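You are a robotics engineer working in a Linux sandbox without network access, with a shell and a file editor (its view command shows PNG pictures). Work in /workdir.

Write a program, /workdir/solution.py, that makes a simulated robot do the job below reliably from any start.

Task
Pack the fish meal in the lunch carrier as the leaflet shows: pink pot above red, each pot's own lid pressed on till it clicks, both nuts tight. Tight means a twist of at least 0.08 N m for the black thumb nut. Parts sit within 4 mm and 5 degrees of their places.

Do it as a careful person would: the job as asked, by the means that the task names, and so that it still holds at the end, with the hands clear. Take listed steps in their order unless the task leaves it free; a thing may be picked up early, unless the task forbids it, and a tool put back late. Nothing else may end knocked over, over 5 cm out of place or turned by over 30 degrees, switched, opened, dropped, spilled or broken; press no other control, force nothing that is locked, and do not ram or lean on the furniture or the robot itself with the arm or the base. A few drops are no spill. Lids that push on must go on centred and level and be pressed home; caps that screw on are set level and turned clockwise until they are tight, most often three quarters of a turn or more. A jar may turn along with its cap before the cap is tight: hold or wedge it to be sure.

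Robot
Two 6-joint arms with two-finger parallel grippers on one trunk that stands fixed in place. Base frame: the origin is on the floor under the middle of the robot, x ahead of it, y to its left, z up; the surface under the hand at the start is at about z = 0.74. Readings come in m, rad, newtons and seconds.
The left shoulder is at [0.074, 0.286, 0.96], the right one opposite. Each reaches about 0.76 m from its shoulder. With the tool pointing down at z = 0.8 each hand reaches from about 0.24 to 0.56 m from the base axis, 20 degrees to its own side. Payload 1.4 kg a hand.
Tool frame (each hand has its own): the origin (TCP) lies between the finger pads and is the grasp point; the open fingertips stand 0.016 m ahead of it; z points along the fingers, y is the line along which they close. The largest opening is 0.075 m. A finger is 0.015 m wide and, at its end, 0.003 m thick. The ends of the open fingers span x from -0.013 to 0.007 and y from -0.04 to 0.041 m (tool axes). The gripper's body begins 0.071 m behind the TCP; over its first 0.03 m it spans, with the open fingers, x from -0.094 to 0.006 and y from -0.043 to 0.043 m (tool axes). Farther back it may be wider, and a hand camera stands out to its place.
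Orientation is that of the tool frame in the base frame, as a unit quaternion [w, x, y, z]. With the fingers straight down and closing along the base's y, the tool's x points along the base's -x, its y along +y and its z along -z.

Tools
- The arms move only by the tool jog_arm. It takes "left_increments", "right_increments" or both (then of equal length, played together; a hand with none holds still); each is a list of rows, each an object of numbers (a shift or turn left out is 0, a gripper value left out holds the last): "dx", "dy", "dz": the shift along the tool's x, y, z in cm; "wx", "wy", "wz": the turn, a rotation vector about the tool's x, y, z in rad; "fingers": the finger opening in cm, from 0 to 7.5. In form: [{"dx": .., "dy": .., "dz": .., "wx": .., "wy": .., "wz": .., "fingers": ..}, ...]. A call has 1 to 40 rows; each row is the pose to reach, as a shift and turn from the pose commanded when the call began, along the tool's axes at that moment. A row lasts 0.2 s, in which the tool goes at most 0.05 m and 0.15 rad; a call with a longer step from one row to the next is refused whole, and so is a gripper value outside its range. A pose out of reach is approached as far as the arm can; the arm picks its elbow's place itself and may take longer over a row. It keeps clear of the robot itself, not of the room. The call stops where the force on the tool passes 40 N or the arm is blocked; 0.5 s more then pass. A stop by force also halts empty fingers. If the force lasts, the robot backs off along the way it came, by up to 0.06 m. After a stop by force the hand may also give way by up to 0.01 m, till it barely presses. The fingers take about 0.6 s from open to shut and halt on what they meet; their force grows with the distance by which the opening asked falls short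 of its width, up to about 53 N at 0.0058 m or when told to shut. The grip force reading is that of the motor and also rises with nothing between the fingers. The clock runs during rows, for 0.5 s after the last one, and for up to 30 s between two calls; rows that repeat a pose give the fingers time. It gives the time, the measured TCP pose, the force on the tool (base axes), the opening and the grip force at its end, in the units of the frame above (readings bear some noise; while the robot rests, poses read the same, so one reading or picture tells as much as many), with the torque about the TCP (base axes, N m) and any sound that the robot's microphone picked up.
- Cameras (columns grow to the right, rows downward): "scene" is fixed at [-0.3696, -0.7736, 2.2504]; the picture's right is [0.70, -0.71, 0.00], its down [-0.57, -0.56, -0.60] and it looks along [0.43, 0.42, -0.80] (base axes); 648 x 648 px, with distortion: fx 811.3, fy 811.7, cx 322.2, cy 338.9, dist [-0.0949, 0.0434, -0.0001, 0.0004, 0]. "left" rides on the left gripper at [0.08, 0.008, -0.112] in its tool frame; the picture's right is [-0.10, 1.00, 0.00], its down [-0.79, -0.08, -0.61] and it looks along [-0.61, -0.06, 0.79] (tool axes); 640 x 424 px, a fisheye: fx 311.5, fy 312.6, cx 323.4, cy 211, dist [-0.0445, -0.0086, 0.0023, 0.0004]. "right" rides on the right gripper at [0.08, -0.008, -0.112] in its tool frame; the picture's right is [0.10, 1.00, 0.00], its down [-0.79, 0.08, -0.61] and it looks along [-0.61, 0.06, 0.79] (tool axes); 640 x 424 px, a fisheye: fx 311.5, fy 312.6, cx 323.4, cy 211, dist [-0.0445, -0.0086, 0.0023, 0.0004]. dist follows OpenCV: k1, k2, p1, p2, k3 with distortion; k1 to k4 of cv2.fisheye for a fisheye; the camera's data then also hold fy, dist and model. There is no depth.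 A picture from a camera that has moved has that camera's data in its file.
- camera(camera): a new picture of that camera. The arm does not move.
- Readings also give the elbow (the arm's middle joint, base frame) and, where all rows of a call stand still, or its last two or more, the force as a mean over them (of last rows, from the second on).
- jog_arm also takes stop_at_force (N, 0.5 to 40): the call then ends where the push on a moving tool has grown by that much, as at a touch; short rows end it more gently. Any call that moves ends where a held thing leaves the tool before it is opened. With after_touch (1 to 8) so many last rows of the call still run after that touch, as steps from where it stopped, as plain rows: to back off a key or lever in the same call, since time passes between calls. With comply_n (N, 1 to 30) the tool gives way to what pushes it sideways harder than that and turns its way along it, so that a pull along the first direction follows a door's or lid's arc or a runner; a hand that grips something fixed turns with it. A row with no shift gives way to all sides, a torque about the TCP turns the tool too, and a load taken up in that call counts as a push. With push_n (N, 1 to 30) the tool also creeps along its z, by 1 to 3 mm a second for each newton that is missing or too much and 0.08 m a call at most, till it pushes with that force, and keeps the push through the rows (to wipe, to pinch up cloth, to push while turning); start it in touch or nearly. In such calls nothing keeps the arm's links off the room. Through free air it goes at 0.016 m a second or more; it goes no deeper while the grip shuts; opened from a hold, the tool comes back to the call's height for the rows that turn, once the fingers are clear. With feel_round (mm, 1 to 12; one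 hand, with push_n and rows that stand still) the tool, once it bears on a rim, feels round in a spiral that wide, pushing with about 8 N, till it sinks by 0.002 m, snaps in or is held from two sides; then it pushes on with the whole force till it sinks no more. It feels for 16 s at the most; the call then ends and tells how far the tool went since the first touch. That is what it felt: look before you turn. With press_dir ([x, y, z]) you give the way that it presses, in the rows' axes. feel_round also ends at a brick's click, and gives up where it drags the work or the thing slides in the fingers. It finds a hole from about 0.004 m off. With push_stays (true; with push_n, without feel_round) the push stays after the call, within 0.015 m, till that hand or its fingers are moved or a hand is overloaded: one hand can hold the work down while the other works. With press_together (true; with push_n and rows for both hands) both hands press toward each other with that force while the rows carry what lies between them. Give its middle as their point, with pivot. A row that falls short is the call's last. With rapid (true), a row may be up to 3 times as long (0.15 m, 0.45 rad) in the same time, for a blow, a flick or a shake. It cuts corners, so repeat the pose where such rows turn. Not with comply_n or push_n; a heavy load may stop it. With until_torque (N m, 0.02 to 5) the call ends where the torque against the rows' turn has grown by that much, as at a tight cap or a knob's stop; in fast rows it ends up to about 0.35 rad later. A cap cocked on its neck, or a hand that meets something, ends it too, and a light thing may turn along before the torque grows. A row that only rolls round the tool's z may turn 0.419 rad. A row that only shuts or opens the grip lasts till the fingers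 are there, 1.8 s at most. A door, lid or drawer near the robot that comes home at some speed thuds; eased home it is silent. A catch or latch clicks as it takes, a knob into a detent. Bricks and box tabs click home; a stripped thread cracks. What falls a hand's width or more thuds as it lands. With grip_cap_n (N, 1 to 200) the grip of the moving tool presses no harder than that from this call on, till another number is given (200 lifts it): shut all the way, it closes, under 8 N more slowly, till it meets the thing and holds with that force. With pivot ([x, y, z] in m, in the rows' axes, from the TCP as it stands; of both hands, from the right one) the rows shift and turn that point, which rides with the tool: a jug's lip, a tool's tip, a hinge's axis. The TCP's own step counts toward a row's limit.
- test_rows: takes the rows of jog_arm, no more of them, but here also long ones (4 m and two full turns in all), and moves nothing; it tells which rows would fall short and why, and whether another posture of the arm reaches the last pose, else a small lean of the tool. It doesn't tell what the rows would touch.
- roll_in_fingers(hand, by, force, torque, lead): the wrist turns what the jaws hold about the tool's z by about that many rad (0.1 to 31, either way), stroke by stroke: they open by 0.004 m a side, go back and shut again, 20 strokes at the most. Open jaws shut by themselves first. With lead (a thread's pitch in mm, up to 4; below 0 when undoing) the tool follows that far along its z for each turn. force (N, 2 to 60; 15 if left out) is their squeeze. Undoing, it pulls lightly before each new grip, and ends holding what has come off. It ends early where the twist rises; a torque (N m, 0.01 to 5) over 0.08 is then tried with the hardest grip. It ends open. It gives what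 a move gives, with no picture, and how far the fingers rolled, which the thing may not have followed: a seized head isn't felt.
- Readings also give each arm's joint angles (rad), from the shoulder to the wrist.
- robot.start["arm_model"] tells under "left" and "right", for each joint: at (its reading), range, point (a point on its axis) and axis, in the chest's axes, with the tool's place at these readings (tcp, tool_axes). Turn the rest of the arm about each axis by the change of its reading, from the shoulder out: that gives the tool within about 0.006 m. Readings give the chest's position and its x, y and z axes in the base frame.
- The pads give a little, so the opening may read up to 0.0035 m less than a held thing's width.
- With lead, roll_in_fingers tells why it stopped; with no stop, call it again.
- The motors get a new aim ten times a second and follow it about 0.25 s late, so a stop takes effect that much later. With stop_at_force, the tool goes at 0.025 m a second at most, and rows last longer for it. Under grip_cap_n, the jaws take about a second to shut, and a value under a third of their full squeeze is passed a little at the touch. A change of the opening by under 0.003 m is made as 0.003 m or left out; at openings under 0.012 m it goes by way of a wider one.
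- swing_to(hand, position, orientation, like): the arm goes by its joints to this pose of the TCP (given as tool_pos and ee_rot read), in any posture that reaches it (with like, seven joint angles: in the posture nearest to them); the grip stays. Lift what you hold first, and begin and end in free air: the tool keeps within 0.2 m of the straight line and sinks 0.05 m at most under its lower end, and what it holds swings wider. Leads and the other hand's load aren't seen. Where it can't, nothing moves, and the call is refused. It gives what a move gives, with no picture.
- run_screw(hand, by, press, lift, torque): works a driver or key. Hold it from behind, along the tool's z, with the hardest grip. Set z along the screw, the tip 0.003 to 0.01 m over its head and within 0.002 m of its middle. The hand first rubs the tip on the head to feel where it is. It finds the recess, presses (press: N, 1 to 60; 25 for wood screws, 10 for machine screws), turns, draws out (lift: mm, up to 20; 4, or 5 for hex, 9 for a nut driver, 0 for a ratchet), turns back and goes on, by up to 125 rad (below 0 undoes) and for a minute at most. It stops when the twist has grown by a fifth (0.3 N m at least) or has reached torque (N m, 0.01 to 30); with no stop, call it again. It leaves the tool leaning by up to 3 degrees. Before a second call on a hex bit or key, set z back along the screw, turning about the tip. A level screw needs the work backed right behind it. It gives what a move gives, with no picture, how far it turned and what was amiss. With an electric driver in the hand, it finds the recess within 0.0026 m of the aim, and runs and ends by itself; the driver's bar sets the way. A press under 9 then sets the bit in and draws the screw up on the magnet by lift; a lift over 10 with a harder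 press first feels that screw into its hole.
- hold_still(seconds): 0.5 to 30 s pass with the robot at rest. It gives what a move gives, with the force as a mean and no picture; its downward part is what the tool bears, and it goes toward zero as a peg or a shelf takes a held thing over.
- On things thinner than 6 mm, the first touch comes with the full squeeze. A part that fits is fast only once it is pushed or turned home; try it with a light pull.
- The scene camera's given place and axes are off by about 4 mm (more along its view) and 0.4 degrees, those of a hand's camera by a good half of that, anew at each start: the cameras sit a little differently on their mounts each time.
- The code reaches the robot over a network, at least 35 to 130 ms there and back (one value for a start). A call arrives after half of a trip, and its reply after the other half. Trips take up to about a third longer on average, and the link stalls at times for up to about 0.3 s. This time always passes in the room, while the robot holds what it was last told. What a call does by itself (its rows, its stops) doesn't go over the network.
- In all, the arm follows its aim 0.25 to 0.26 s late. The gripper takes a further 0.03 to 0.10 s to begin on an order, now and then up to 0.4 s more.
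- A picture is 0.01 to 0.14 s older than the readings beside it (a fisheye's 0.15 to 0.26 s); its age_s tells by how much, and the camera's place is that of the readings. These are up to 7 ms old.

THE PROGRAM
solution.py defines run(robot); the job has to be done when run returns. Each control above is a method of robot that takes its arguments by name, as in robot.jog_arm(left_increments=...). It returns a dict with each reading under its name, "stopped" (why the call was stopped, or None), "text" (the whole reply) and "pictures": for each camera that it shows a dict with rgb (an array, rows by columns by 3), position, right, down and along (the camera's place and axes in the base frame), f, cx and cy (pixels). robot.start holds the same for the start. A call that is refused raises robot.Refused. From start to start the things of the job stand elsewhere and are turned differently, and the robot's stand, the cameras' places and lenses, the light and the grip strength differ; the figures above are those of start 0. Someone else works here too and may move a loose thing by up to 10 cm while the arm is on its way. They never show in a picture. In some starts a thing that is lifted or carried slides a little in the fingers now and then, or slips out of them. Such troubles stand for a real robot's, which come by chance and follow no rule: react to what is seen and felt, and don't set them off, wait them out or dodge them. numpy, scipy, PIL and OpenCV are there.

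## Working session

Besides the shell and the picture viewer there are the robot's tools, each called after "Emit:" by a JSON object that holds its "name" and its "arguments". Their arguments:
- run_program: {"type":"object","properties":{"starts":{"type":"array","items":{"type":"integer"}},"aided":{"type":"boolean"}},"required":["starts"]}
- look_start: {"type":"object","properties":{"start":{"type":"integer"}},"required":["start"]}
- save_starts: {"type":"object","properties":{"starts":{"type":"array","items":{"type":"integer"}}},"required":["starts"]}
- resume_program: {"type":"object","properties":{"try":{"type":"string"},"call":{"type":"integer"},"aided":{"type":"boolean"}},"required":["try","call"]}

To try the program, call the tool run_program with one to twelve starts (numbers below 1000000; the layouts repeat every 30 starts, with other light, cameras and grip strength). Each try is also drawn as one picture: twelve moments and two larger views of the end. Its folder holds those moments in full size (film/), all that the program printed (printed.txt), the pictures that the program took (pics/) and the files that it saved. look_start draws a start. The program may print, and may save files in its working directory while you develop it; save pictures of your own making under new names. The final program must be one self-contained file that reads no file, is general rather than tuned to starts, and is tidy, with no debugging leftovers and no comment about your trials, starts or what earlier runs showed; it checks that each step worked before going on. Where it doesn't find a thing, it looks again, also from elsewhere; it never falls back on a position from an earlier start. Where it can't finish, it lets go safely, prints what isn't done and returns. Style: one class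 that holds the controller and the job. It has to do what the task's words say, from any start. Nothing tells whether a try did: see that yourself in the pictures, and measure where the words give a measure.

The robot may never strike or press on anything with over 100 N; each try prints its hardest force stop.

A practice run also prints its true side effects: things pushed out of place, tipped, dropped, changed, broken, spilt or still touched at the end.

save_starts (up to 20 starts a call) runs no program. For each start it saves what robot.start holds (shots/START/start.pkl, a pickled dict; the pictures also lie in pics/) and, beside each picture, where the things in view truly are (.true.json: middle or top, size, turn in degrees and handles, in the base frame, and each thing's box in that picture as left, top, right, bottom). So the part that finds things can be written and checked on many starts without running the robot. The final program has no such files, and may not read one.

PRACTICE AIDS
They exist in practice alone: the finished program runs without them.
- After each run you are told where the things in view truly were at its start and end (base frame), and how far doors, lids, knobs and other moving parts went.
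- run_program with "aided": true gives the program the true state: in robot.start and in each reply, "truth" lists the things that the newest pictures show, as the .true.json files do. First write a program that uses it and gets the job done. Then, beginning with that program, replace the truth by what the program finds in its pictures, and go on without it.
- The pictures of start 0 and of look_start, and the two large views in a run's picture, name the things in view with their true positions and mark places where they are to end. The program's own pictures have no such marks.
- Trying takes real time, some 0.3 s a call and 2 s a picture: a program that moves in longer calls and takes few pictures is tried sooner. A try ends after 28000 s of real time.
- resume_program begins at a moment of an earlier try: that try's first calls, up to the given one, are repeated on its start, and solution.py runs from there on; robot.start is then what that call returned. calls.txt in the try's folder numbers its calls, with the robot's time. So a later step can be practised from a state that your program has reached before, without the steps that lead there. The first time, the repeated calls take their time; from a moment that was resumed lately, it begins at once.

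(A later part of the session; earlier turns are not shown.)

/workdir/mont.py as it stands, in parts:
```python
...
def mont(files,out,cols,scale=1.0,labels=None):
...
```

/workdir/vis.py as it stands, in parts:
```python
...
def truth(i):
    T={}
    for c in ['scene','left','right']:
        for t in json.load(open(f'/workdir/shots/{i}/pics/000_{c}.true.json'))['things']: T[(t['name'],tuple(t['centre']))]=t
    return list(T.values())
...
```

```bash
cd /workdir && ls && cat kin.py base.py exp.py
```

```text
__pycache__
align.py
ba.py
base.py
caltest.py
exp.py
fitkin.py
fitkin2.py
fitkin3.py
geo.py
geo2.py
kin.py
mont.py
pics
plot.py
pose0.py
runs
shots
solution.py
start0
tmp
vis.py
import numpy as np
from scipy.spatial.transform import Rotation as Rot
def rv(v): return Rot.from_rotvec(v).as_matrix()
def Rx(a): return rv([a,0,0])
def Ry(a): return rv([0,a,0])
def Rz(a): return rv([0,0,a])
def q2R(q): return Rot.from_quat([q[1],q[2],q[3],q[0]]).as_matrix()
def R2q(R):
    q=Rot.from_matrix(R).as_quat(); return [float(q[3]),float(q[0]),float(q[1]),float(q[2])]
DOWN=np.diag([-1.,1,-1])
def tool_R(az,pitch,roll=0): return Rz(az)@Ry(-pitch)@DOWN@Rz(roll)
SG={'left':1,'right':-1}
LO=np.array([-2.583,-1.536,0.035,-1.536,0.035,-2.059]);HI=np.array([3.019,2.059,3.054,1.536,3.107,2.059])
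def fk(side,q,full=False):
    s=SG[side]
    p=np.array([0.06,0.3*s,0.96]); R=Rz(-s*q[0]); P=[p];A=[np.array([0,0,-s*1.])]
    p=p+R@[0.02,0,0]; P.append(p);A.append(R[:,1]); R=R@Ry(q[1])
    p=p+R@[0,0,0.264]; P.append(p);A.append(R[:,1]); R=R@Ry(q[2]-np.pi/2)
    p=p+R@[0.245,0,0.06]; P.append(p);A.append(R[:,1]); R=R@Ry(q[3])
    p=p+R@[0.074,0,0]; P.append(p);A.append(s*R[:,2]); R=R@Rz(s*(q[4]-np.pi/2))
    P.append(p);A.append(-s*R[:,0]); R=R@Rx(-s*q[5])
    p=p+R@[0.1663,0,-0.044]; R=R@Ry(np.pi/2)
    return (p,R,np.array(P),np.array(A)) if full else (p,R)
def ik(side,p,R):
    s=SG[side]
    w=p-R@[0.044,0,0.1663]-[0.06,0.3*s,0.96]
    az=np.arctan2(w[1],w[0]); M=Rz(-az)@R@Ry(-np.pi/2)
    z=M[:,0]; yaw=np.arcsin(np.clip(z[1],-1,1)); pit=np.arctan2(-z[2],z[0])
    if pit<-1.6: pit+=2*np.pi
    N=(Ry(pit)@Rz(yaw)).T@M; roll=np.arctan2(N[2,1],N[1,1])
    r=np.hypot(w[0],w[1])-0.02-0.074*np.cos(pit); h=w[2]+0.074*np.sin(pit)
    a,b=0.264,np.hypot(0.245,0.06); d=np.hypot(r,h)
    c=(d*d-a*a-b*b)/(2*a*b)
    if abs(c)>1: return None
    e=np.arccos(c); q2=np.arctan2(r,h)-np.arctan2(b*np.sin(e),a+b*np.cos(e)); q3=e+np.arctan2(0.06,0.245)
    return np.array([-s*az,q2,q3,pit-q2-q3+np.pi/2,np.pi/2+s*yaw,-s*roll])
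def margin(q):
    if q is None: return -1
    return min((q-LO).min(),(HI-q).min(),q[2]-0.24-0.2)
if __name__=='__main__':
    import pickle
    np.set_printoptions(precision=4,suppress=True,linewidth=200)
    for s in ['left','right']:
      for i in [0,1,3,14,15]:
        d=pickle.load(open(f'shots/{i}/start.pkl','rb')); m=d['arm_model'][s]
        q=np.delete(m['at'],2); p,R=fk(s,q)
        print(p-m['tcp'],np.abs(R.T-m['tool_axes']).max(),ik(s,p,R)-q, p-d[s+'_tool_pos'],np.delete(d[s+'_joint angles'],2)-q)
"""Experiment harness with fixed calibration (dev only)."""
import sys,time,pickle
sys.path.insert(0,'/workdir')
from vis import *
np.set_printoptions(precision=4,suppress=True,linewidth=200)
class Base:
    def __init__(s,robot,cal=None):
        s.robot=robot; s.r=robot.start; s.log=[]; s.cal=cal or {h:np.zeros(15) for h in SG}
        s.cmd={h:s.read(h) for h in SG}; s.t0=time.time()
    def read(s,h): return np.array(s.r[h+'_tool_pos']),q2R(s.r[h+'_ee_rot'])
    def q(s,h): return ik(h,*s.read(h))
    def pose(s,h):
        p,R=fk(h,s.q(h)+s.cal[h][:6]); return p+s.cal[h][6:9],R
    def toq(s,h,p,R):
        q=ik(h,np.array(p)-s.cal[h][6:9],R)
        if q is None: raise RuntimeError(f'no reach {h} {p}')
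        return q-s.cal[h][:6]
    def call(s,name,**k):
        r=getattr(s.robot,name)(**k); s.log.append((name,k,{a:b for a,b in r.items() if a!='pictures'}))
        if 't' in r: s.r=r
        extra=[l for l in r['text'].split('\n') if not l.startswith(('t:','left_','right_','chest','left joints','right joints','taken'))]
        if r['stopped'] or extra: print(' *',len(s.log),name,r['stopped'],extra)
        return r
    def swing(s,h,p,R):
        s.cmd[h]=fk(h,s.toq(h,p,R)); return s.call('swing_to',hand=h,position=s.cmd[h][0].tolist(),orientation=R2q(s.cmd[h][1]))
    def rows(s,h,poses,fingers=None,**k):
        p0,R0=s.cmd[h]; rows=[]
        for p,R in poses:
            d=(p-p0)@R0*100; w=Rot.from_matrix(R0.T@R).as_rotvec(); row=dict(zip(('dx','dy','dz','wx','wy','wz'),map(float,(*d,*w))))
            if fingers is not None: row['fingers']=fingers*100
            rows.append(row)
        r=s.call('jog_arm',**{h+'_increments':rows},**k); s.cmd[h]=s.read(h) if r['stopped'] else poses[-1]; return r
    def move(s,h,p,R=None,step=0.03,hold=0,**k):
        p0,R0=fk(h,ik(h,*s.cmd[h])+s.cal[h][:6]); p0=p0+s.cal[h][6:9]; R=R0 if R is None else R; p=np.array(p,float)
        w=Rot.from_matrix(R@R0.T).as_rotvec(); n=int(max(np.linalg.norm(p-p0)/step,np.linalg.norm(w)/0.12))+1
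        P=[fk(h,s.toq(h,p0+(p-p0)*t,rv(w*t)@R0)) for t in np.arange(1,n+1)/n]; P+=[P[-1]]*hold
        for i in range(0,len(P),40):
            r=s.rows(h,P[i:i+40],**k)
            if r['stopped']: break
        return r
    def grip(s,h,w,**k): return s.rows(h,[s.cmd[h]]*2,fingers=w,**k)
    def pic(s,h):
        r=s.call('camera',camera=h); s.log[-1][2]['pic']={k:v for k,v in r['pictures'][h].items()}; return r
    def show(s,h,tag=''):
        p,R=s.pose(h); print(tag,'t',s.r['t'],'p',p,'F',s.r[h+'_ft_force'],'T',s.r[h+'_ft_torque'],'w',s.r[h+'_gripper_width'],s.r[h+'_grasp_force'])
    def save(s): pickle.dump(s.log,open('log.pkl','wb')); print('real',time.time()-s.t0)
def cal12():
    r=np.radians
    return {'left':np.r_[r([-0.48,0.24,0.38,3.52,-2.29,2.19]),np.array([16.35+2.5,2.3+2,-4.09])/1e3,np.array([-1.02,-0.56,-2.65])/1e3,r([-0.08,-0.35,0])],
            'right':np.r_[r([0.15,0.33,0.2,1.88,0.8,1.81]),np.array([6.8+2.5,-0.55,-3.58])/1e3,np.array([-1.55,1.03,0.26])/1e3,r([0,-0.09,0])]}
MOUNT={h:(np.array([.0795,.0078*SG[h],-.1114]),Rot.from_euler('ZYX',[90+5.6*SG[h],0,-37.73],degrees=True).as_matrix()) for h in SG}
def logpics(run,cal):
    L=pickle.load(open(f'runs/{run}/log.pkl','rb')); out=[]; r=None
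    for n,k,rep in L:
        if 't' in rep: r=rep
        if n=='camera':
            c=Cam(rep['pic']); h=k['camera']; c.h=h; c.r=r; c.tool={}
            for g in SG:
                p,R=fk(g,ik(g,np.array(r[g+'_tool_pos']),q2R(r[g+'_ee_rot']))+cal[g][:6]); c.tool[g]=(p+cal[g][6:9],R)
            if h!='scene':
                R=c.R@MOUNT[h][1].T; p,R=fk(h,ik(h,c.p-R@MOUNT[h][0],R)+cal[h][:6]); p=p+cal[h][6:9]; c.tool[h]=(p,R)
                c.p=p+R@(MOUNT[h][0]+cal[h][9:12]); c.R=R@rv(cal[h][12:15])@MOUNT[h][1]
            out.append(c)
    return out
def rect(c,o,ex,ey,xr,yr,s=3000,grid=0.02,gam=1):
    X,Y=np.meshgrid(np.arange(xr[0],xr[1],1/s),np.arange(yr[0],yr[1],1/s)); uv=c.proj(np.array(o)+X[...,None]*ex+Y[...,None]*ey).astype(np.float32)
    im=cv2.remap(c.rgb[...,::-1].copy(),uv[...,0],uv[...,1],cv2.INTER_CUBIC); im=(255*(im/255)**gam).astype(np.uint8)
    if grid:
        for x in np.arange(np.ceil(xr[0]/grid),xr[1]/grid)*grid:
            u=int(round((x-xr[0])*s)); im[::4,u:u+1]=(0,255,255); cv2.putText(im,'%d'%round(x*1e3),(u+1,im.shape[0]-3),0,0.35,(0,255,255))
        for y in np.arange(np.ceil(yr[0]/grid),yr[1]/grid)*grid:
            u=int(round((y-yr[0])*s)); im[u:u+1,::4]=(0,255,255); cv2.putText(im,'%d'%round(y*1e3),(1,u-2),0,0.35,(0,255,255))
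    return im
from base import *
KP=np.array([80,80,80,15,10,10.])
class X(Base):
    def __init__(s,robot,cal):
        super().__init__(robot,cal); s.bias={h:np.zeros(6) for h in SG}; s.load={h:(0,np.zeros(3)) for h in SG}; s.aim={h:s.pose(h) for h in SG}; s.last=robot.start
    def state(s,f):
        s.cmd,s.bias,s.load,s.aim=pickle.load(open(f'/workdir/runs/{f}/state.pkl','rb'))
    def save(s): super().save(); pickle.dump((s.cmd,s.bias,s.load,s.aim),open('state.pkl','wb'))
    def tr(s,name,near=None,r=None):
        T=[t for t in (r or s.last)['truth'] if name in t['name']]
        if near is not None: T.sort(key=lambda t:np.linalg.norm(np.array(t['centre'][:2])-near[:2]))
        return T[0] if T else None
    def call(s,name,**k):
        s.last=super().call(name,**k); return s.last
    def pt(s,name,near=None):
        t=s.tr(name,near); print('   ',name,t and (t['centre'],t['yaw'],t['tilt'],t['foot_top_z'])); return t
    def qc(s,h,p,R):
        q=s.toq(h,p,R); pp,RR,P,A=fk(h,q,True); w,c=s.load[h]
        return q+s.bias[h]+np.einsum('ij,ij->i',np.cross(pp+RR@c-P,[0,0,w]),A)/KP
    def swing(s,h,p,R):
        s.bias[h]=np.zeros(6); s.aim[h]=(np.array(p,float),R); s.cmd[h]=fk(h,s.qc(h,p,R)); return s.call('swing_to',hand=h,position=s.cmd[h][0].tolist(),orientation=R2q(s.cmd[h][1]))
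    def move(s,h,p,R=None,step=0.03,hold=0,turn=0.11,**k):
        p0,R0=s.aim[h]; R=R0 if R is None else R; p=np.array(p,float)
        w=Rot.from_matrix(R@R0.T).as_rotvec(); n=int(max(np.linalg.norm(p-p0)/step,np.linalg.norm(w)/turn))+1
        P=[fk(h,s.qc(h,p0+(p-p0)*t,rv(w*t)@R0)) for t in np.arange(1,n+1)/n]; P+=[P[-1]]*hold; s.aim[h]=(p,R)
        for i in range(0,len(P),40):
            r=s.rows(h,P[i:i+40],**k)
            if r['stopped']: s.aim[h]=s.pose(h); break
        return r
    def err(s,h):
        p,R=s.pose(h); return s.aim[h][0]-p,Rot.from_matrix(s.aim[h][1]@R.T).as_rotvec()
    def fine(s,h,p,R=None,tol=0.0007,n=6,**k):
        for i in range(n):
            s.move(h,p,R,**k); e,w=s.err(h)
            if np.linalg.norm(e)<tol and np.linalg.norm(w)<tol*12: break
            if i<n-1: s.bias[h]=s.bias[h]+0.65*(s.toq(h,*s.aim[h])-s.q(h))
        print('    fine',i,(e*1e3).round(1),np.degrees(w).round(1),(s.bias[h]*1e3).round())
    def se(s,h,tag=''):
        e,w=s.err(h); print('  ',tag,'z %.4f'%s.pose(h)[0][2],'err',(e*1e3).round(1),np.degrees(w).round(1),'F',s.r[h+'_ft_force'],'T',s.r[h+'_ft_torque'],'w',s.r[h+'_gripper_width'],s.r[h+'_grasp_force'])
def u(a): return np.array([np.cos(a),np.sin(a),0])
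Z=np.array([0,0,1.]); d=np.radians
def tier(b,name,at,level,weight,yaw=-49,obs=True):
    h='left'; hd=d(yaw+30); R=tool_R(hd,d(20)); g=np.array([*at,0.79])+0.0603*u(hd-np.pi/2)
    b.swing(h,g+0.09*Z,R); b.grip(h,0.018); b.pic(h); b.pt(name,g)
    b.fine(h,g,tol=0.001,step=0.02); b.grip(h,0); b.pt(name,g)
    b.load[h]=(weight,np.array([0,0.06,0.02])); b.move(h,g+0.06*Z,step=0.015); b.se(h); b.pic(h); b.pt(name,g)
    b.move(h,[0.40,0.25,0.99]); f=b.tr('frame') or {'centre':[.36,0],'yaw':126}; F=np.array([*f['centre'][:2],0]); hd=d(f['yaw']-180+30); R=tool_R(hd,d(20)); g=F+0.0603*u(hd-np.pi/2)
    b.move(h,g+0.99*Z,R); g[2]=0.944; b.fine(h,g); b.pic(h)
    for k in range(3):
        t=b.pt(name,F); p,R=b.pose(h); c=np.array(t['centre']); dy=d((f['yaw']-t['yaw']+90)%180-90)
        if k and np.abs((F-c)[:2]).max()<0.0005 and abs(dy)<0.01: break
        g=np.r_[F[:2],0.919]+Rz(dy)@(p-c); b.fine(h,g,Rz(dy)@b.aim[h][1])
    b.pic(h)
    if obs:
      for p,R in (([0.30,-0.25,0.96],tool_R(d(70),d(25))),([0.42,-0.24,0.95],tool_R(d(90),d(15))),([0.27,-0.22,0.88],tool_R(d(55),d(40)))):
        try: b.swing('right',p,R); b.call('hold_still',seconds=0.5); b.pic('right')
        except Exception as e: print(e)
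      b.swing('right',[0.30,-0.25,0.96],tool_R(d(70),d(25)))
    for dz in (0.003,0.006,0.009,0.014):
        b.move(h,g-dz*Z); b.se(h); b.pt(name,F)
    b.pic(h); b.pic('right')
    if b.err(h)[0][2]<-0.005: raise RuntimeError('blocked')
    zf=0.744+0.046+0.047*level
    for z in np.linspace(g[2]-0.014,zf+0.008,4)[1:]:
        b.move(h,[g[0],g[1],z],step=0.01,stop_at_force=8); b.se(h); b.pt(name,F); b.pt('frame')
    b.move(h,[g[0],g[1],zf-0.004],step=0.005); b.se(h); b.pt(name,F)
    b.load[h]=(0,np.zeros(3)); b.move(h,b.pose(h)[0]); b.se(h); b.grip(h,0.014); b.pt(name,F); b.move(h,[g[0],g[1],0.97]); b.pic(h); b.pt(name,F); b.pt('frame')
```

```bash
cd /workdir && cat solution.py && cat runs/009_start12/printed.txt | cut -c1-220 | tail -60; ls runs/009_start12 runs/009_start12/pics | head -80; cat vis.py caltest.py
```

```text
import sys; sys.path.insert(0,'/workdir')
from exp import *
def run(robot):
  b=X(robot,cal12())
  try:
    b.swing('right',[0.3,-0.28,1.0],tool_R(0.3,0.1))
    tier(b,'rice',[0.472,0.404],0,4.3)
    tier(b,'cup tier',[0.462,0.263],1,1.8)
  finally: b.save()
    rice ([0.471, 0.401, 0.819], -52.0, 2, [0.791, 0.846])
    fine 5 [-1.  -0.3 -1.3] [ 0.   0.3 -0.2] [-2.  1.  2.  4. -6.  4.]
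    rice ([0.362, -0.003, 0.922], -57.0, 1, [0.895, 0.95])
    fine 5 [-0.5 -0.1  0. ] [ 0.1  0.1 -0. ] [-1.  4.  4. -0. -6.  8.]
    rice ([0.36, 0.0, 0.919], -54.0, 2, [0.891, 0.946])
    z 0.9379 err [ 1.  -0.2  1.4] [-0.1 -0.1 -0.2] F [-2.0, 3.3, -5.4] T [-0.23, 0.09, -0.02] w 0.0027 55.8
    rice ([0.36, 0.001, 0.915], -54.0, 2, [0.888, 0.943])
    z 0.9375 err [-0.8 -0.4 -1.1] [ 0.2 -0.  -0.4] F [2.1, -3.4, -2.9] T [-0.18, 0.12, 0.03] w 0.0027 56.4
    rice ([0.36, 0.0, 0.914], -54.0, 2, [0.886, 0.942])
    z 0.9343 err [ 1.1  0.7 -1. ] [-0.  -0.1 -0.1] F [-1.2, 1.7, -5.2] T [-0.22, 0.1, -0.02] w 0.0027 56.1
    rice ([0.36, 0.001, 0.911], -54.0, 2, [0.883, 0.939])
    z 0.9286 err [ 0.2 -0.2 -0.2] [ 0.   0.  -0.3] F [-0.1, 0.7, -4.4] T [-0.15, 0.13, 0.0] w 0.0027 56.1
    rice ([0.36, 0.001, 0.905], -54.0, 2, [0.878, 0.933])
    z 0.8883 err [-0.  -0.7 -3.4] [ 0.2  0.1 -0.4] F [-1.1, 0.6, -3.5] T [-0.21, 0.1, -0.02] w 0.0027 55.9
    rice ([0.36, 0.001, 0.865], -54.0, 2, [0.837, 0.893])
    frame ([0.36, 0.0, 0.833], 126.0, 0, [0.74, 0.927])
    z 0.8449 err [-0.9  0.5 -3.4] [ 0.3  0.2 -0.5] F [-1.9, 1.4, -2.2] T [-0.22, 0.04, 0.05] w 0.0027 55.7
    rice ([0.361, -0.001, 0.822], -54.0, 2, [0.794, 0.85])
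    frame ([0.36, 0.0, 0.834], 126.0, 0, [0.74, 0.927])
 * 44 jog_arm stopped in row 2 (left hand): the force on the tool changed by as much as was asked; the commanded pose now lies on the row's line, as far along as the tool got ["stopped in row 2 (left hand): the force on 
    z 0.8411 err [0. 0. 0.] [0. 0. 0.] F [0.0, 0.8, -1.3] T [-0.27, -0.12, 0.04] w 0.0027 56.0
    rice ([0.362, -0.004, 0.818], -54.0, 3, [0.788, 0.847])
    frame ([0.362, -0.002, 0.834], 126.0, 1, [0.739, 0.93])
    z 0.8003 err [ -1.5   3.4 -14.3] [ 0.6  0.8 -0.3] F [-2.1, 0.5, 2.4] T [-0.03, -0.3, 0.12] w 0.0027 56.2
    rice ([0.363, -0.004, 0.778], -54.0, 3, [0.749, 0.807])
    z 0.8008 err [ 1.6  1.2 -0.5] [ 0.3  0.4 -0.2] F [-2.4, 3.2, -1.2] T [-0.2, -0.31, -0.02] w 0.0027 56.0
    rice ([0.364, -0.006, 0.773], -48.0, 0, [0.748, 0.798])
    rice ([0.364, -0.006, 0.773], -48.0, 0, [0.748, 0.798])
    frame ([0.364, -0.006, 0.833], 132.0, 0, [0.74, 0.927])
    cup tier ([0.462, 0.263, 0.769], -49.0, 0, [0.744, 0.794])
    fine 2 [ 0.  -0.4 -0.4] [-0.   0.2 -0. ] [ 1.  7. -4.  3. -2.  3.]
    cup tier ([0.452, 0.291, 0.769], -48.0, 0, [0.744, 0.794])
    z 0.8494 err [-3.5  0.1  0.6] [-0.3  0.7  0.1] F [0.2, 0.0, -1.2] T [-0.02, -0.07, 0.03] w 0.0 42.9
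    cup tier ([0.452, 0.291, 0.769], -48.0, 0, [0.744, 0.794])
    fine 5 [ 0.1  0.  -0.5] [ 0.1 -0.  -0.2] [ -2.   7.  11.  -1. -16.   4.]
    cup tier ([0.452, 0.291, 0.769], -48.0, 0, [0.744, 0.794])
real 168.19123339653015
Traceback (most recent call last):
  File "solution.py", line 8, in run
    tier(b,'cup tier',[0.462,0.263],1,1.8)
    ~~~~^^^^^^^^^^^^^^^^^^^^^^^^^^^^^^^^^^
  File "/workdir/exp.py", line 52, in tier
    g=np.r_[F[:2],0.919]+Rz(dy)@(p-c); b.fine(h,g,Rz(dy)@b.aim[h][1])
                                       ~~~~~~^^^^^^^^^^^^^^^^^^^^^^^^
  File "/workdir/exp.py", line 34, in fine
    s.move(h,p,R,**k); e,w=s.err(h)
    ~~~~~~^^^^^^^^^^^
  File "/workdir/exp.py", line 25, in move
    P=[fk(h,s.qc(h,p0+(p-p0)*t,rv(w*t)@R0)) for t in np.arange(1,n+1)/n]; P+=[P[-1]]*hold; s.aim[h]=(p,R)
            ~~~~^^^^^^^^^^^^^^^^^^^^^^^^^^
  File "/workdir/exp.py", line 18, in qc
    q=s.toq(h,p,R); pp,RR,P,A=fk(h,q,True); w,c=s.load[h]
  File "/workdir/base.py", line 16, in toq
    if q is None: raise RuntimeError(f'no reach {h} {p}')
                  ^^^^^^^^^^^^^^^^^^^^^^^^^^^^^^^^^^^^^^^
RuntimeError: no reach left [ 0.3233 -0.1376  0.9816]
runs/009_start12:
calls.txt
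film
film.png
log.pkl
pics
printed.txt
solution.py
state.pkl

runs/009_start12/pics:
091_left.json
091_left.png
097_left.json
097_left.png
108_left.json
108_left.png
116_left.json
116_left.png
119_right.json
119_right.png
123_right.json
123_right.png
126_right.json
126_right.png
133_left.json
133_left.png
134_right.json
134_right.png
144_left.json
144_left.png
147_left.json
147_left.png
154_left.json
154_left.png
165_left.json
165_left.png
import numpy as np, cv2, json, os, glob
from kin import *
class Cam:
    def __init__(s,d):
        s.d=d; s.p=np.array(d['position'],float); R=np.array([d['right'],d['down'],d['along']],float).T
        u,_,v=np.linalg.svd(R); s.R=u@v
        s.f=np.array([d['f'],d['fy']]); s.c=np.array([d['cx'],d['cy']]); s.k=np.array(d['dist']); s.fish=d['model']=='fisheye'
        s.rgb=d.get('rgb')
    def pix(s,X):
        k=s.k
        if s.fish:
            r=np.hypot(X[...,0],X[...,1])+1e-12; t=np.arctan2(r,X[...,2]); t2=t*t
            return X[...,:2]*(t*(1+t2*(k[0]+t2*(k[1]+t2*(k[2]+t2*k[3]))))/r)[...,None]*s.f+s.c
        x=X[...,0]/X[...,2];y=X[...,1]/X[...,2];r2=x*x+y*y;g=1+r2*(k[0]+r2*(k[1]+r2*k[4]))
        return np.stack([x*g+2*k[2]*x*y+k[3]*(r2+2*x*x),y*g+k[2]*(r2+2*y*y)+2*k[3]*x*y],-1)*s.f+s.c
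    def proj(s,P): return s.pix((np.asarray(P)-s.p)@s.R)
    def rayc(s,uv):
        m=(np.asarray(uv,float)-s.c)/s.f; td=np.linalg.norm(m,axis=-1)+1e-12; t=td.copy(); k=s.k
        for _ in range(8):
            t2=t*t; t=td/((1+t2*(k[0]+t2*(k[1]+t2*(k[2]+t2*k[3])))) if s.fish else (1+t2*(k[0]+t2*k[1])))
        if not s.fish: t=np.arctan(t)
        return np.concatenate([m*(np.sin(t)/td)[...,None],np.cos(t)[...,None]],-1)
    def ray(s,uv): return s.rayc(uv)@s.R.T
    def hit(s,uv,z):
        d=s.ray(uv); return s.p+d*((z-s.p[2])/d[...,2])[...,None]
def load(f):
    d=json.load(open(f[:-4]+'.json')); d['rgb']=cv2.imread(f)[...,::-1].copy(); return Cam(d)
def circ(c,r,z,n=60):
    a=np.linspace(0,2*np.pi,n,endpoint=False); return np.stack([c[0]+r*np.cos(a),c[1]+r*np.sin(a),np.full(n,z)],-1)
def truth(i):
    T={}
    for c in ['scene','left','right']:
        for t in json.load(open(f'/workdir/shots/{i}/pics/000_{c}.true.json'))['things']: T[(t['name'],tuple(t['centre']))]=t
    return list(T.values())
def dots(im,uv,col,s=1):
    for u in uv:
        if np.isfinite(u).all() and abs(u).max()<5000: cv2.circle(im,tuple(np.round(((u+.5)*s-.5)*16).astype(int)),12,col,-1,cv2.LINE_AA,4)
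from fitkin import *
import time
np.set_printoptions(precision=2)
SD=np.r_[np.radians([.5,.4,.5,3,2.5,3]),[.01,.01,.006],[.002]*3,[.004]*3]
NZ=np.radians([.1,.1,.12,.17,.14,.12])
def campose(d,x,n=0):
    p,R=fk(d['h'],d['q']+x[:6]+n); return p+x[6:9]+R@(d['cp']+x[9:12]),R@rv(x[12:15])@d['cR']
def calib(D):
    M=[]
    for i in range(len(D)):
        for j in range(i):
            A,B=D[i]['f'],D[j]['f']; S=A[0]@B[0].T; b=S.argmax(1); r=np.arange(len(b)); s1=S[r,b]; mut=S.argmax(0)[b]==r; S[r,b]=0
            ok=mut&((1-s1)<0.55*(1-S.max(1))); M+=[(i,j,*u,*v) for u,v in zip(A[1][ok],B[1][b[ok]])]
    M=np.array(M); I,Jx=M[:,0].astype(int),M[:,1].astype(int); n=len(D); sd=np.r_[SD,SD,np.tile(NZ,n)]
    def poses(z):
        x=z*sd; P=[campose(d,x[15*(d['h']=='left'):][:15],x[30+6*i:36+6*i]) for i,d in enumerate(D)]
        return np.array([a[0] for a in P]),np.array([a[1] for a in P])
    def res(P,R):
        u=np.einsum('nij,nj->ni',R[I],M[:,2:5]); v=np.einsum('nij,nj->ni',R[Jx],M[:,5:]); t=P[I]-P[Jx]; a=np.cross(t,u); b=np.cross(t,v)
        return (a*v).sum(1)/np.sqrt((a*a).sum(1)+(b*b).sum(1))
    z=np.zeros(len(sd))
    for it in range(16):
        s=max(0.04*0.7**it,0.0012); e=res(*poses(z)); J=np.array([(res(*poses(z+d*1e-4))-e)/1e-4 for d in np.eye(len(z))]).T
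        w=1/(1+(e/s)**2)**2/(2*s)**2; z-=np.linalg.solve(J.T@(J*w[:,None])+np.eye(len(z)),J.T@(w*e)+z)
    return (z*sd)[:30],len(M),(np.abs(e)<0.002).mean()
sift=cv2.SIFT_create(1200,contrastThreshold=0.012,enable_precise_upscale=True); rng=np.random.default_rng(0)
for run in ['005_start0','005_start12']:
    L=pickle.load(open(f'runs/{run}/log.pkl','rb')); D=data(run)
    for d in D:
        c=Cam(L[d['i']]['pic']); m=np.load(f'tmp/mask_{run}_{d["h"]}.npy'); m[:150,100:540]=0; m=1-cv2.dilate(m,np.ones((15,15)))
        k,de=sift.detectAndCompute(cv2.cvtColor(c.rgb,cv2.COLOR_RGB2GRAY),m); d['f']=(np.sqrt(de/de.sum(1,keepdims=True)),c.rayc(np.array([x.pt for x in k])))
    for t in range(4):
        S=[]
        for h in ('left','right'):
            c=[d for d in D if d['h']==h]; S+=[c[i] for i in rng.choice(len(c),7,False)]
        t0=time.time(); x,n,q=calib(S); P=[campose(d,x[15*(d['h']=='left'):][:15]) for d in D]
        A=np.array([p[0] for p in P]);B=np.array([d['tp'] for d in D]); G=Rot.align_vectors(B-B.mean(0),A-A.mean(0))[0]
        ep=G.apply(A-A.mean(0))-(B-B.mean(0)); er=np.array([Rot.from_matrix(G.as_matrix()@p[1]@d['tR'].T).as_rotvec() for p,d in zip(P,D)])
        print(run,n,round(q,2),'gauge',G.as_rotvec(True),(B.mean(0)-A.mean(0))*1e3,'rms',np.sqrt((ep**2).mean(0))*1e3,np.degrees(np.sqrt((er**2).mean(0))),round(time.time()-t0))
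```

```bash
cd /workdir && head -30 runs/009_start12/printed.txt | cut -c1-250; cat mont.py; python3 -c "
from mont import *
import glob
mont(sorted(glob.glob('runs/009_start12/pics/*.png')),'tmp/m.png',cols=3,scale=0.8)"; ls pics
```

```text
    rice ([0.472, 0.404, 0.769], -49.0, 0, [0.744, 0.794])
    fine 1 [ 0.3 -0.5 -0.8] [-0.   0.1 -0. ] [ 1.  5.  4. -6.  1.  0.]
    rice ([0.473, 0.401, 0.769], -52.0, 0, [0.744, 0.794])
    z 0.8441 err [ 1.4 -2.2  5.9] [-0.5 -0.4  0. ] F [0.8, 0.2, -5.9] T [-0.16, 0.01, 0.01] w 0.0027 56.0
    rice ([0.471, 0.401, 0.819], -52.0, 2, [0.791, 0.846])
    fine 5 [-1.  -0.3 -1.3] [ 0.   0.3 -0.2] [-2.  1.  2.  4. -6.  4.]
    rice ([0.362, -0.003, 0.922], -57.0, 1, [0.895, 0.95])
    fine 5 [-0.5 -0.1  0. ] [ 0.1  0.1 -0. ] [-1.  4.  4. -0. -6.  8.]
    rice ([0.36, 0.0, 0.919], -54.0, 2, [0.891, 0.946])
    z 0.9379 err [ 1.  -0.2  1.4] [-0.1 -0.1 -0.2] F [-2.0, 3.3, -5.4] T [-0.23, 0.09, -0.02] w 0.0027 55.8
    rice ([0.36, 0.001, 0.915], -54.0, 2, [0.888, 0.943])
    z 0.9375 err [-0.8 -0.4 -1.1] [ 0.2 -0.  -0.4] F [2.1, -3.4, -2.9] T [-0.18, 0.12, 0.03] w 0.0027 56.4
    rice ([0.36, 0.0, 0.914], -54.0, 2, [0.886, 0.942])
    z 0.9343 err [ 1.1  0.7 -1. ] [-0.  -0.1 -0.1] F [-1.2, 1.7, -5.2] T [-0.22, 0.1, -0.02] w 0.0027 56.1
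    rice ([0.36, 0.001, 0.911], -54.0, 2, [0.883, 0.939])
    z 0.9286 err [ 0.2 -0.2 -0.2] [ 0.   0.  -0.3] F [-0.1, 0.7, -4.4] T [-0.15, 0.13, 0.0] w 0.0027 56.1
    rice ([0.36, 0.001, 0.905], -54.0, 2, [0.878, 0.933])
    z 0.8883 err [-0.  -0.7 -3.4] [ 0.2  0.1 -0.4] F [-1.1, 0.6, -3.5] T [-0.21, 0.1, -0.02] w 0.0027 55.9
    rice ([0.36, 0.001, 0.865], -54.0, 2, [0.837, 0.893])
    frame ([0.36, 0.0, 0.833], 126.0, 0, [0.74, 0.927])
    z 0.8449 err [-0.9  0.5 -3.4] [ 0.3  0.2 -0.5] F [-1.9, 1.4, -2.2] T [-0.22, 0.04, 0.05] w 0.0027 55.7
    rice ([0.361, -0.001, 0.822], -54.0, 2, [0.794, 0.85])
    frame ([0.36, 0.0, 0.834], 126.0, 0, [0.74, 0.927])
 * 44 jog_arm stopped in row 2 (left hand): the force on the tool changed by as much as was asked; the commanded pose now lies on the row's line, as far along as the tool got ["stopped in row 2 (left hand): the force on the tool changed by as much as
    z 0.8411 err [0. 0. 0.] [0. 0. 0.] F [0.0, 0.8, -1.3] T [-0.27, -0.12, 0.04] w 0.0027 56.0
    rice ([0.362, -0.004, 0.818], -54.0, 3, [0.788, 0.847])
    frame ([0.362, -0.002, 0.834], 126.0, 1, [0.739, 0.93])
    z 0.8003 err [ -1.5   3.4 -14.3] [ 0.6  0.8 -0.3] F [-2.1, 0.5, 2.4] T [-0.03, -0.3, 0.12] w 0.0027 56.2
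    rice ([0.363, -0.004, 0.778], -54.0, 3, [0.749, 0.807])
    z 0.8008 err [ 1.6  1.2 -0.5] [ 0.3  0.4 -0.2] F [-2.4, 3.2, -1.2] T [-0.2, -0.31, -0.02] w 0.0027 56.0
import sys, cv2, numpy as np
def mont(files,out,cols,scale=1.0,labels=None):
    ims=[cv2.imread(f) if isinstance(f,str) else f for f in files]
    ims=[cv2.resize(i,None,fx=scale,fy=scale,interpolation=cv2.INTER_AREA if scale<1 else cv2.INTER_CUBIC) for i in ims]
    h=max(i.shape[0] for i in ims); w=max(i.shape[1] for i in ims)
    rows=(len(ims)+cols-1)//cols
    M=np.zeros((rows*h,cols*w,3),np.uint8)
    for k,i in enumerate(ims):
        if labels: cv2.putText(i,str(labels[k]),(4,16),0,0.55,(0,255,255),2)
        M[k//cols*h:k//cols*h+i.shape[0],k%cols*w:k%cols*w+i.shape[1]]=i
    cv2.imwrite(out,M)
if __name__=='__main__':
    mont(sys.argv[4:],sys.argv[1],int(sys.argv[2]),float(sys.argv[3]),[f.split('/')[-1][:-4] for f in sys.argv[4:]])
```

View /workdir/tmp/m.png

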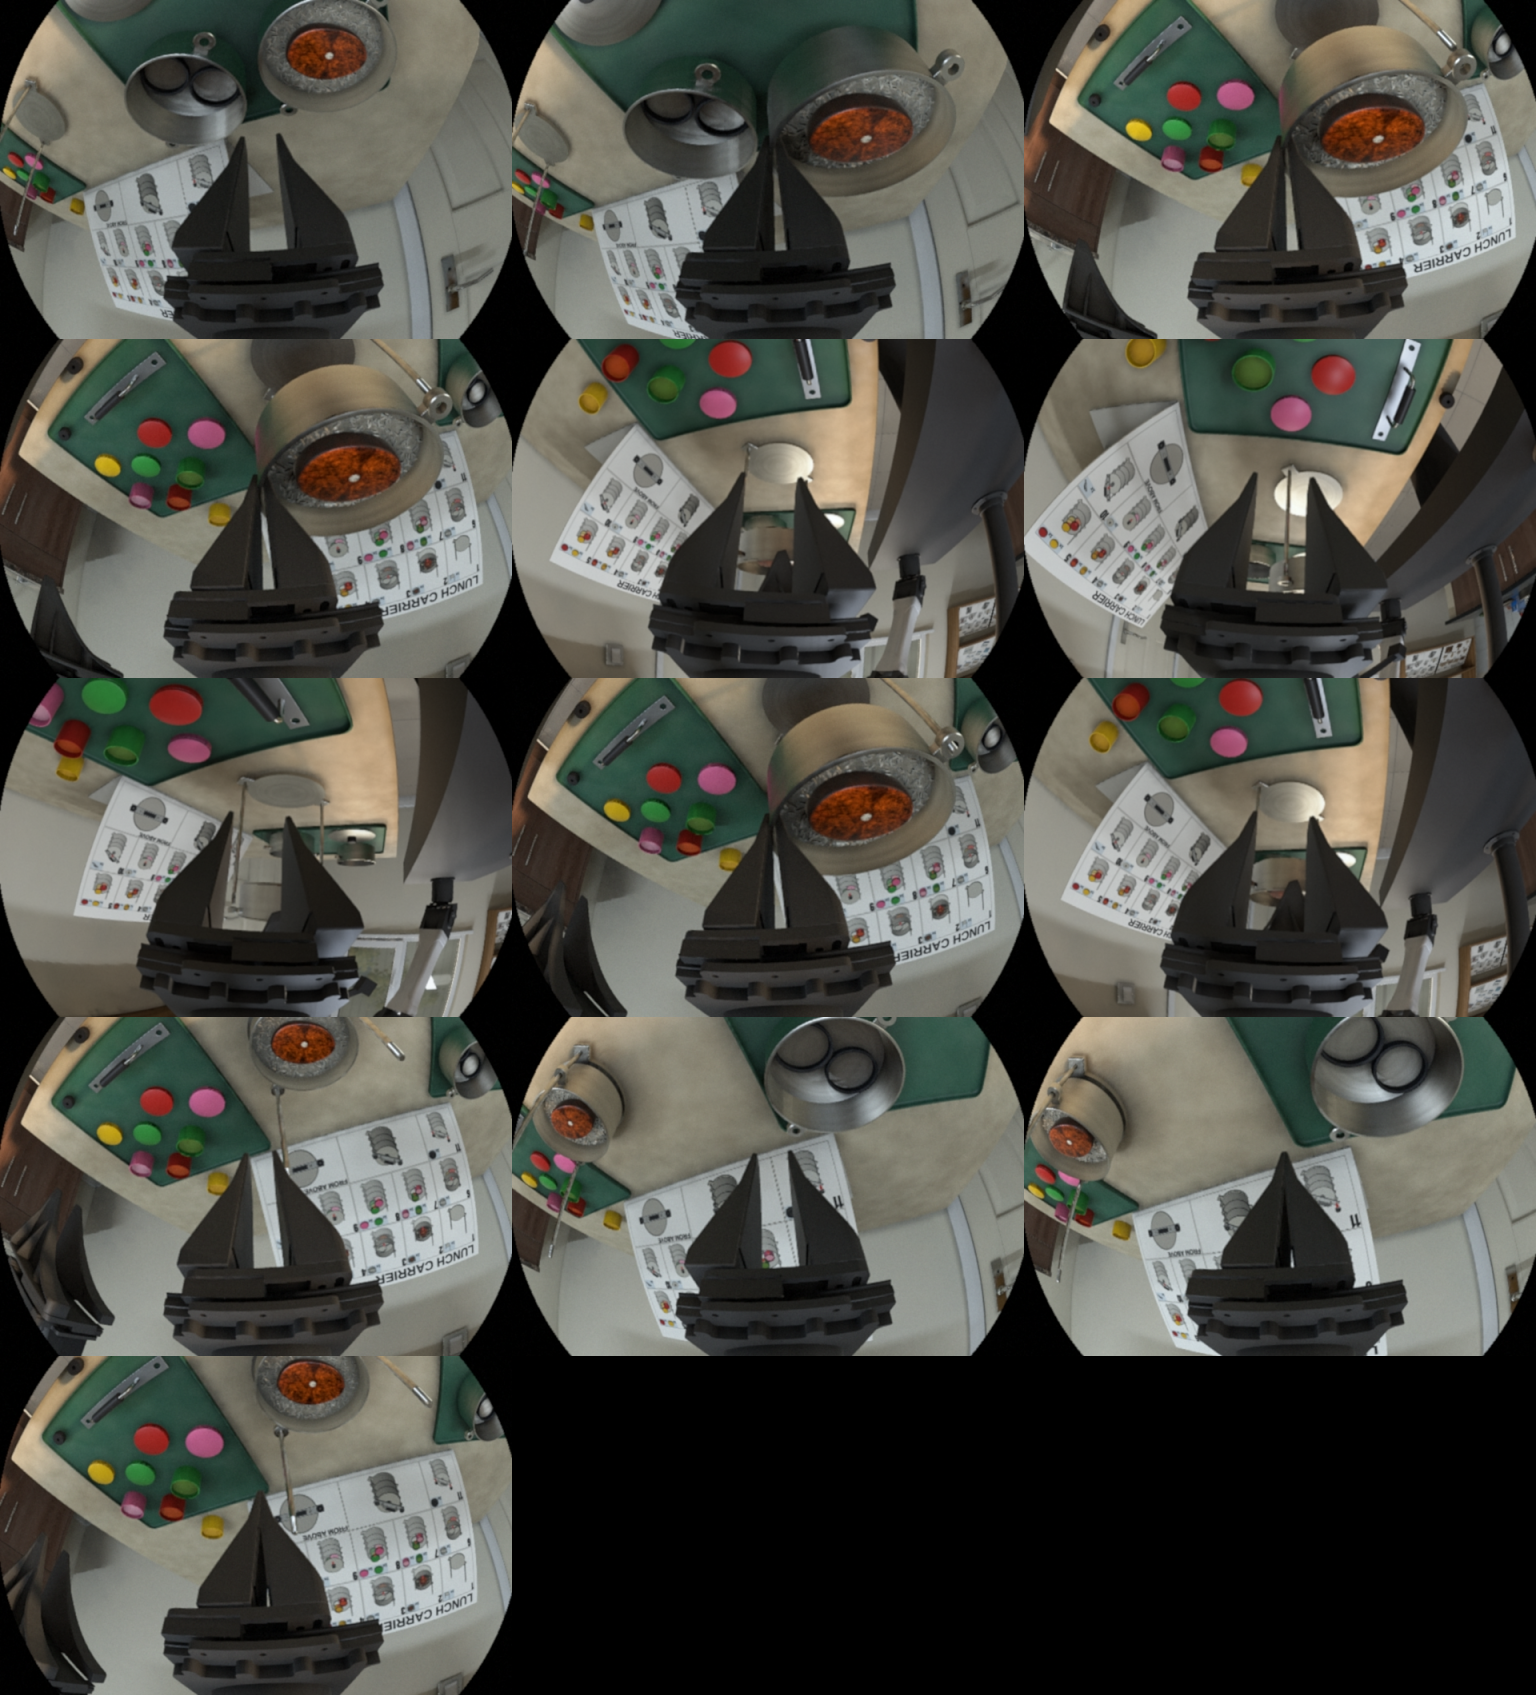

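```bash
cd /workdir && sed -n 136,150p runs/009_start12/calls.txt | cut -c1-150; python3 -c "
from vis import *
for t in truth(12): print(t['name'],t['centre'],t['size'] if 'size' in t else '',t['yaw'],t['tilt'],t['foot_top_z'], {k:v for k,v in t.items() if k not in ('name','centre','size','yaw','tilt','foot_top_z','box')})
"
```

```text
136 120.5 s jog_arm
137 121.4 s jog_arm
138 122.1 s jog_arm
139 122.9 s jog_arm
140 123.6 s jog_arm
141 124.4 s jog_arm
142 124.4 s camera
carrier frame [0.463, -0.008, 0.833] [0.164, 0.126, 0.187] 177.0 0 [0.74, 0.927] {}
rice tier [0.472, 0.404, 0.769] [0.162, 0.122, 0.05] -49.0 0 [0.744, 0.794] {}
cup tier [0.462, 0.263, 0.769] [0.162, 0.122, 0.05] -49.0 0 [0.744, 0.794] {}
cup tier [0.313, 0.416, 0.769] [0.162, 0.122, 0.05] -49.0 0 [0.744, 0.794] {}
red dip pot [0.507, -0.303, 0.76] [0.048, 0.048, 0.032] -90.0 0 [0.744, 0.776] {}
yellow dip pot [0.606, -0.275, 0.756] [0.048, 0.048, 0.032] -162.0 0 [0.74, 0.772] {}
pink dip pot [0.462, -0.37, 0.76] [0.048, 0.048, 0.032] -90.0 0 [0.744, 0.776] {}
green dip pot [0.462, -0.237, 0.76] [0.048, 0.048, 0.032] -90.0 0 [0.744, 0.776] {}
round carrier cover [0.303, 0.274, 0.754] [0.123, 0.123, 0.021] -94.0 0 [0.744, 0.765] {}
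carrier handle [0.277, -0.23, 0.765] [0.166, 0.022, 0.043] -90.0 0 [0.744, 0.787] {}
red dip lid [0.367, -0.237, 0.749] [0.054, 0.054, 0.01] -90.0 0 [0.744, 0.754] {}
yellow dip lid [0.367, -0.37, 0.749] [0.054, 0.054, 0.01] -90.0 0 [0.744, 0.754] {}
pink dip lid [0.412, -0.17, 0.749] [0.054, 0.054, 0.01] -90.0 0 [0.744, 0.754] {}
green dip lid [0.412, -0.303, 0.749] [0.054, 0.054, 0.01] -90.0 0 [0.744, 0.754] {}
black thumb nut [0.196, -0.247, 0.747] [0.026, 0.026, 0.015] -157.0 0 [0.74, 0.755] {}
black thumb nut [0.257, -0.37, 0.751] [0.026, 0.026, 0.015] -90.0 0 [0.744, 0.759] {}
```

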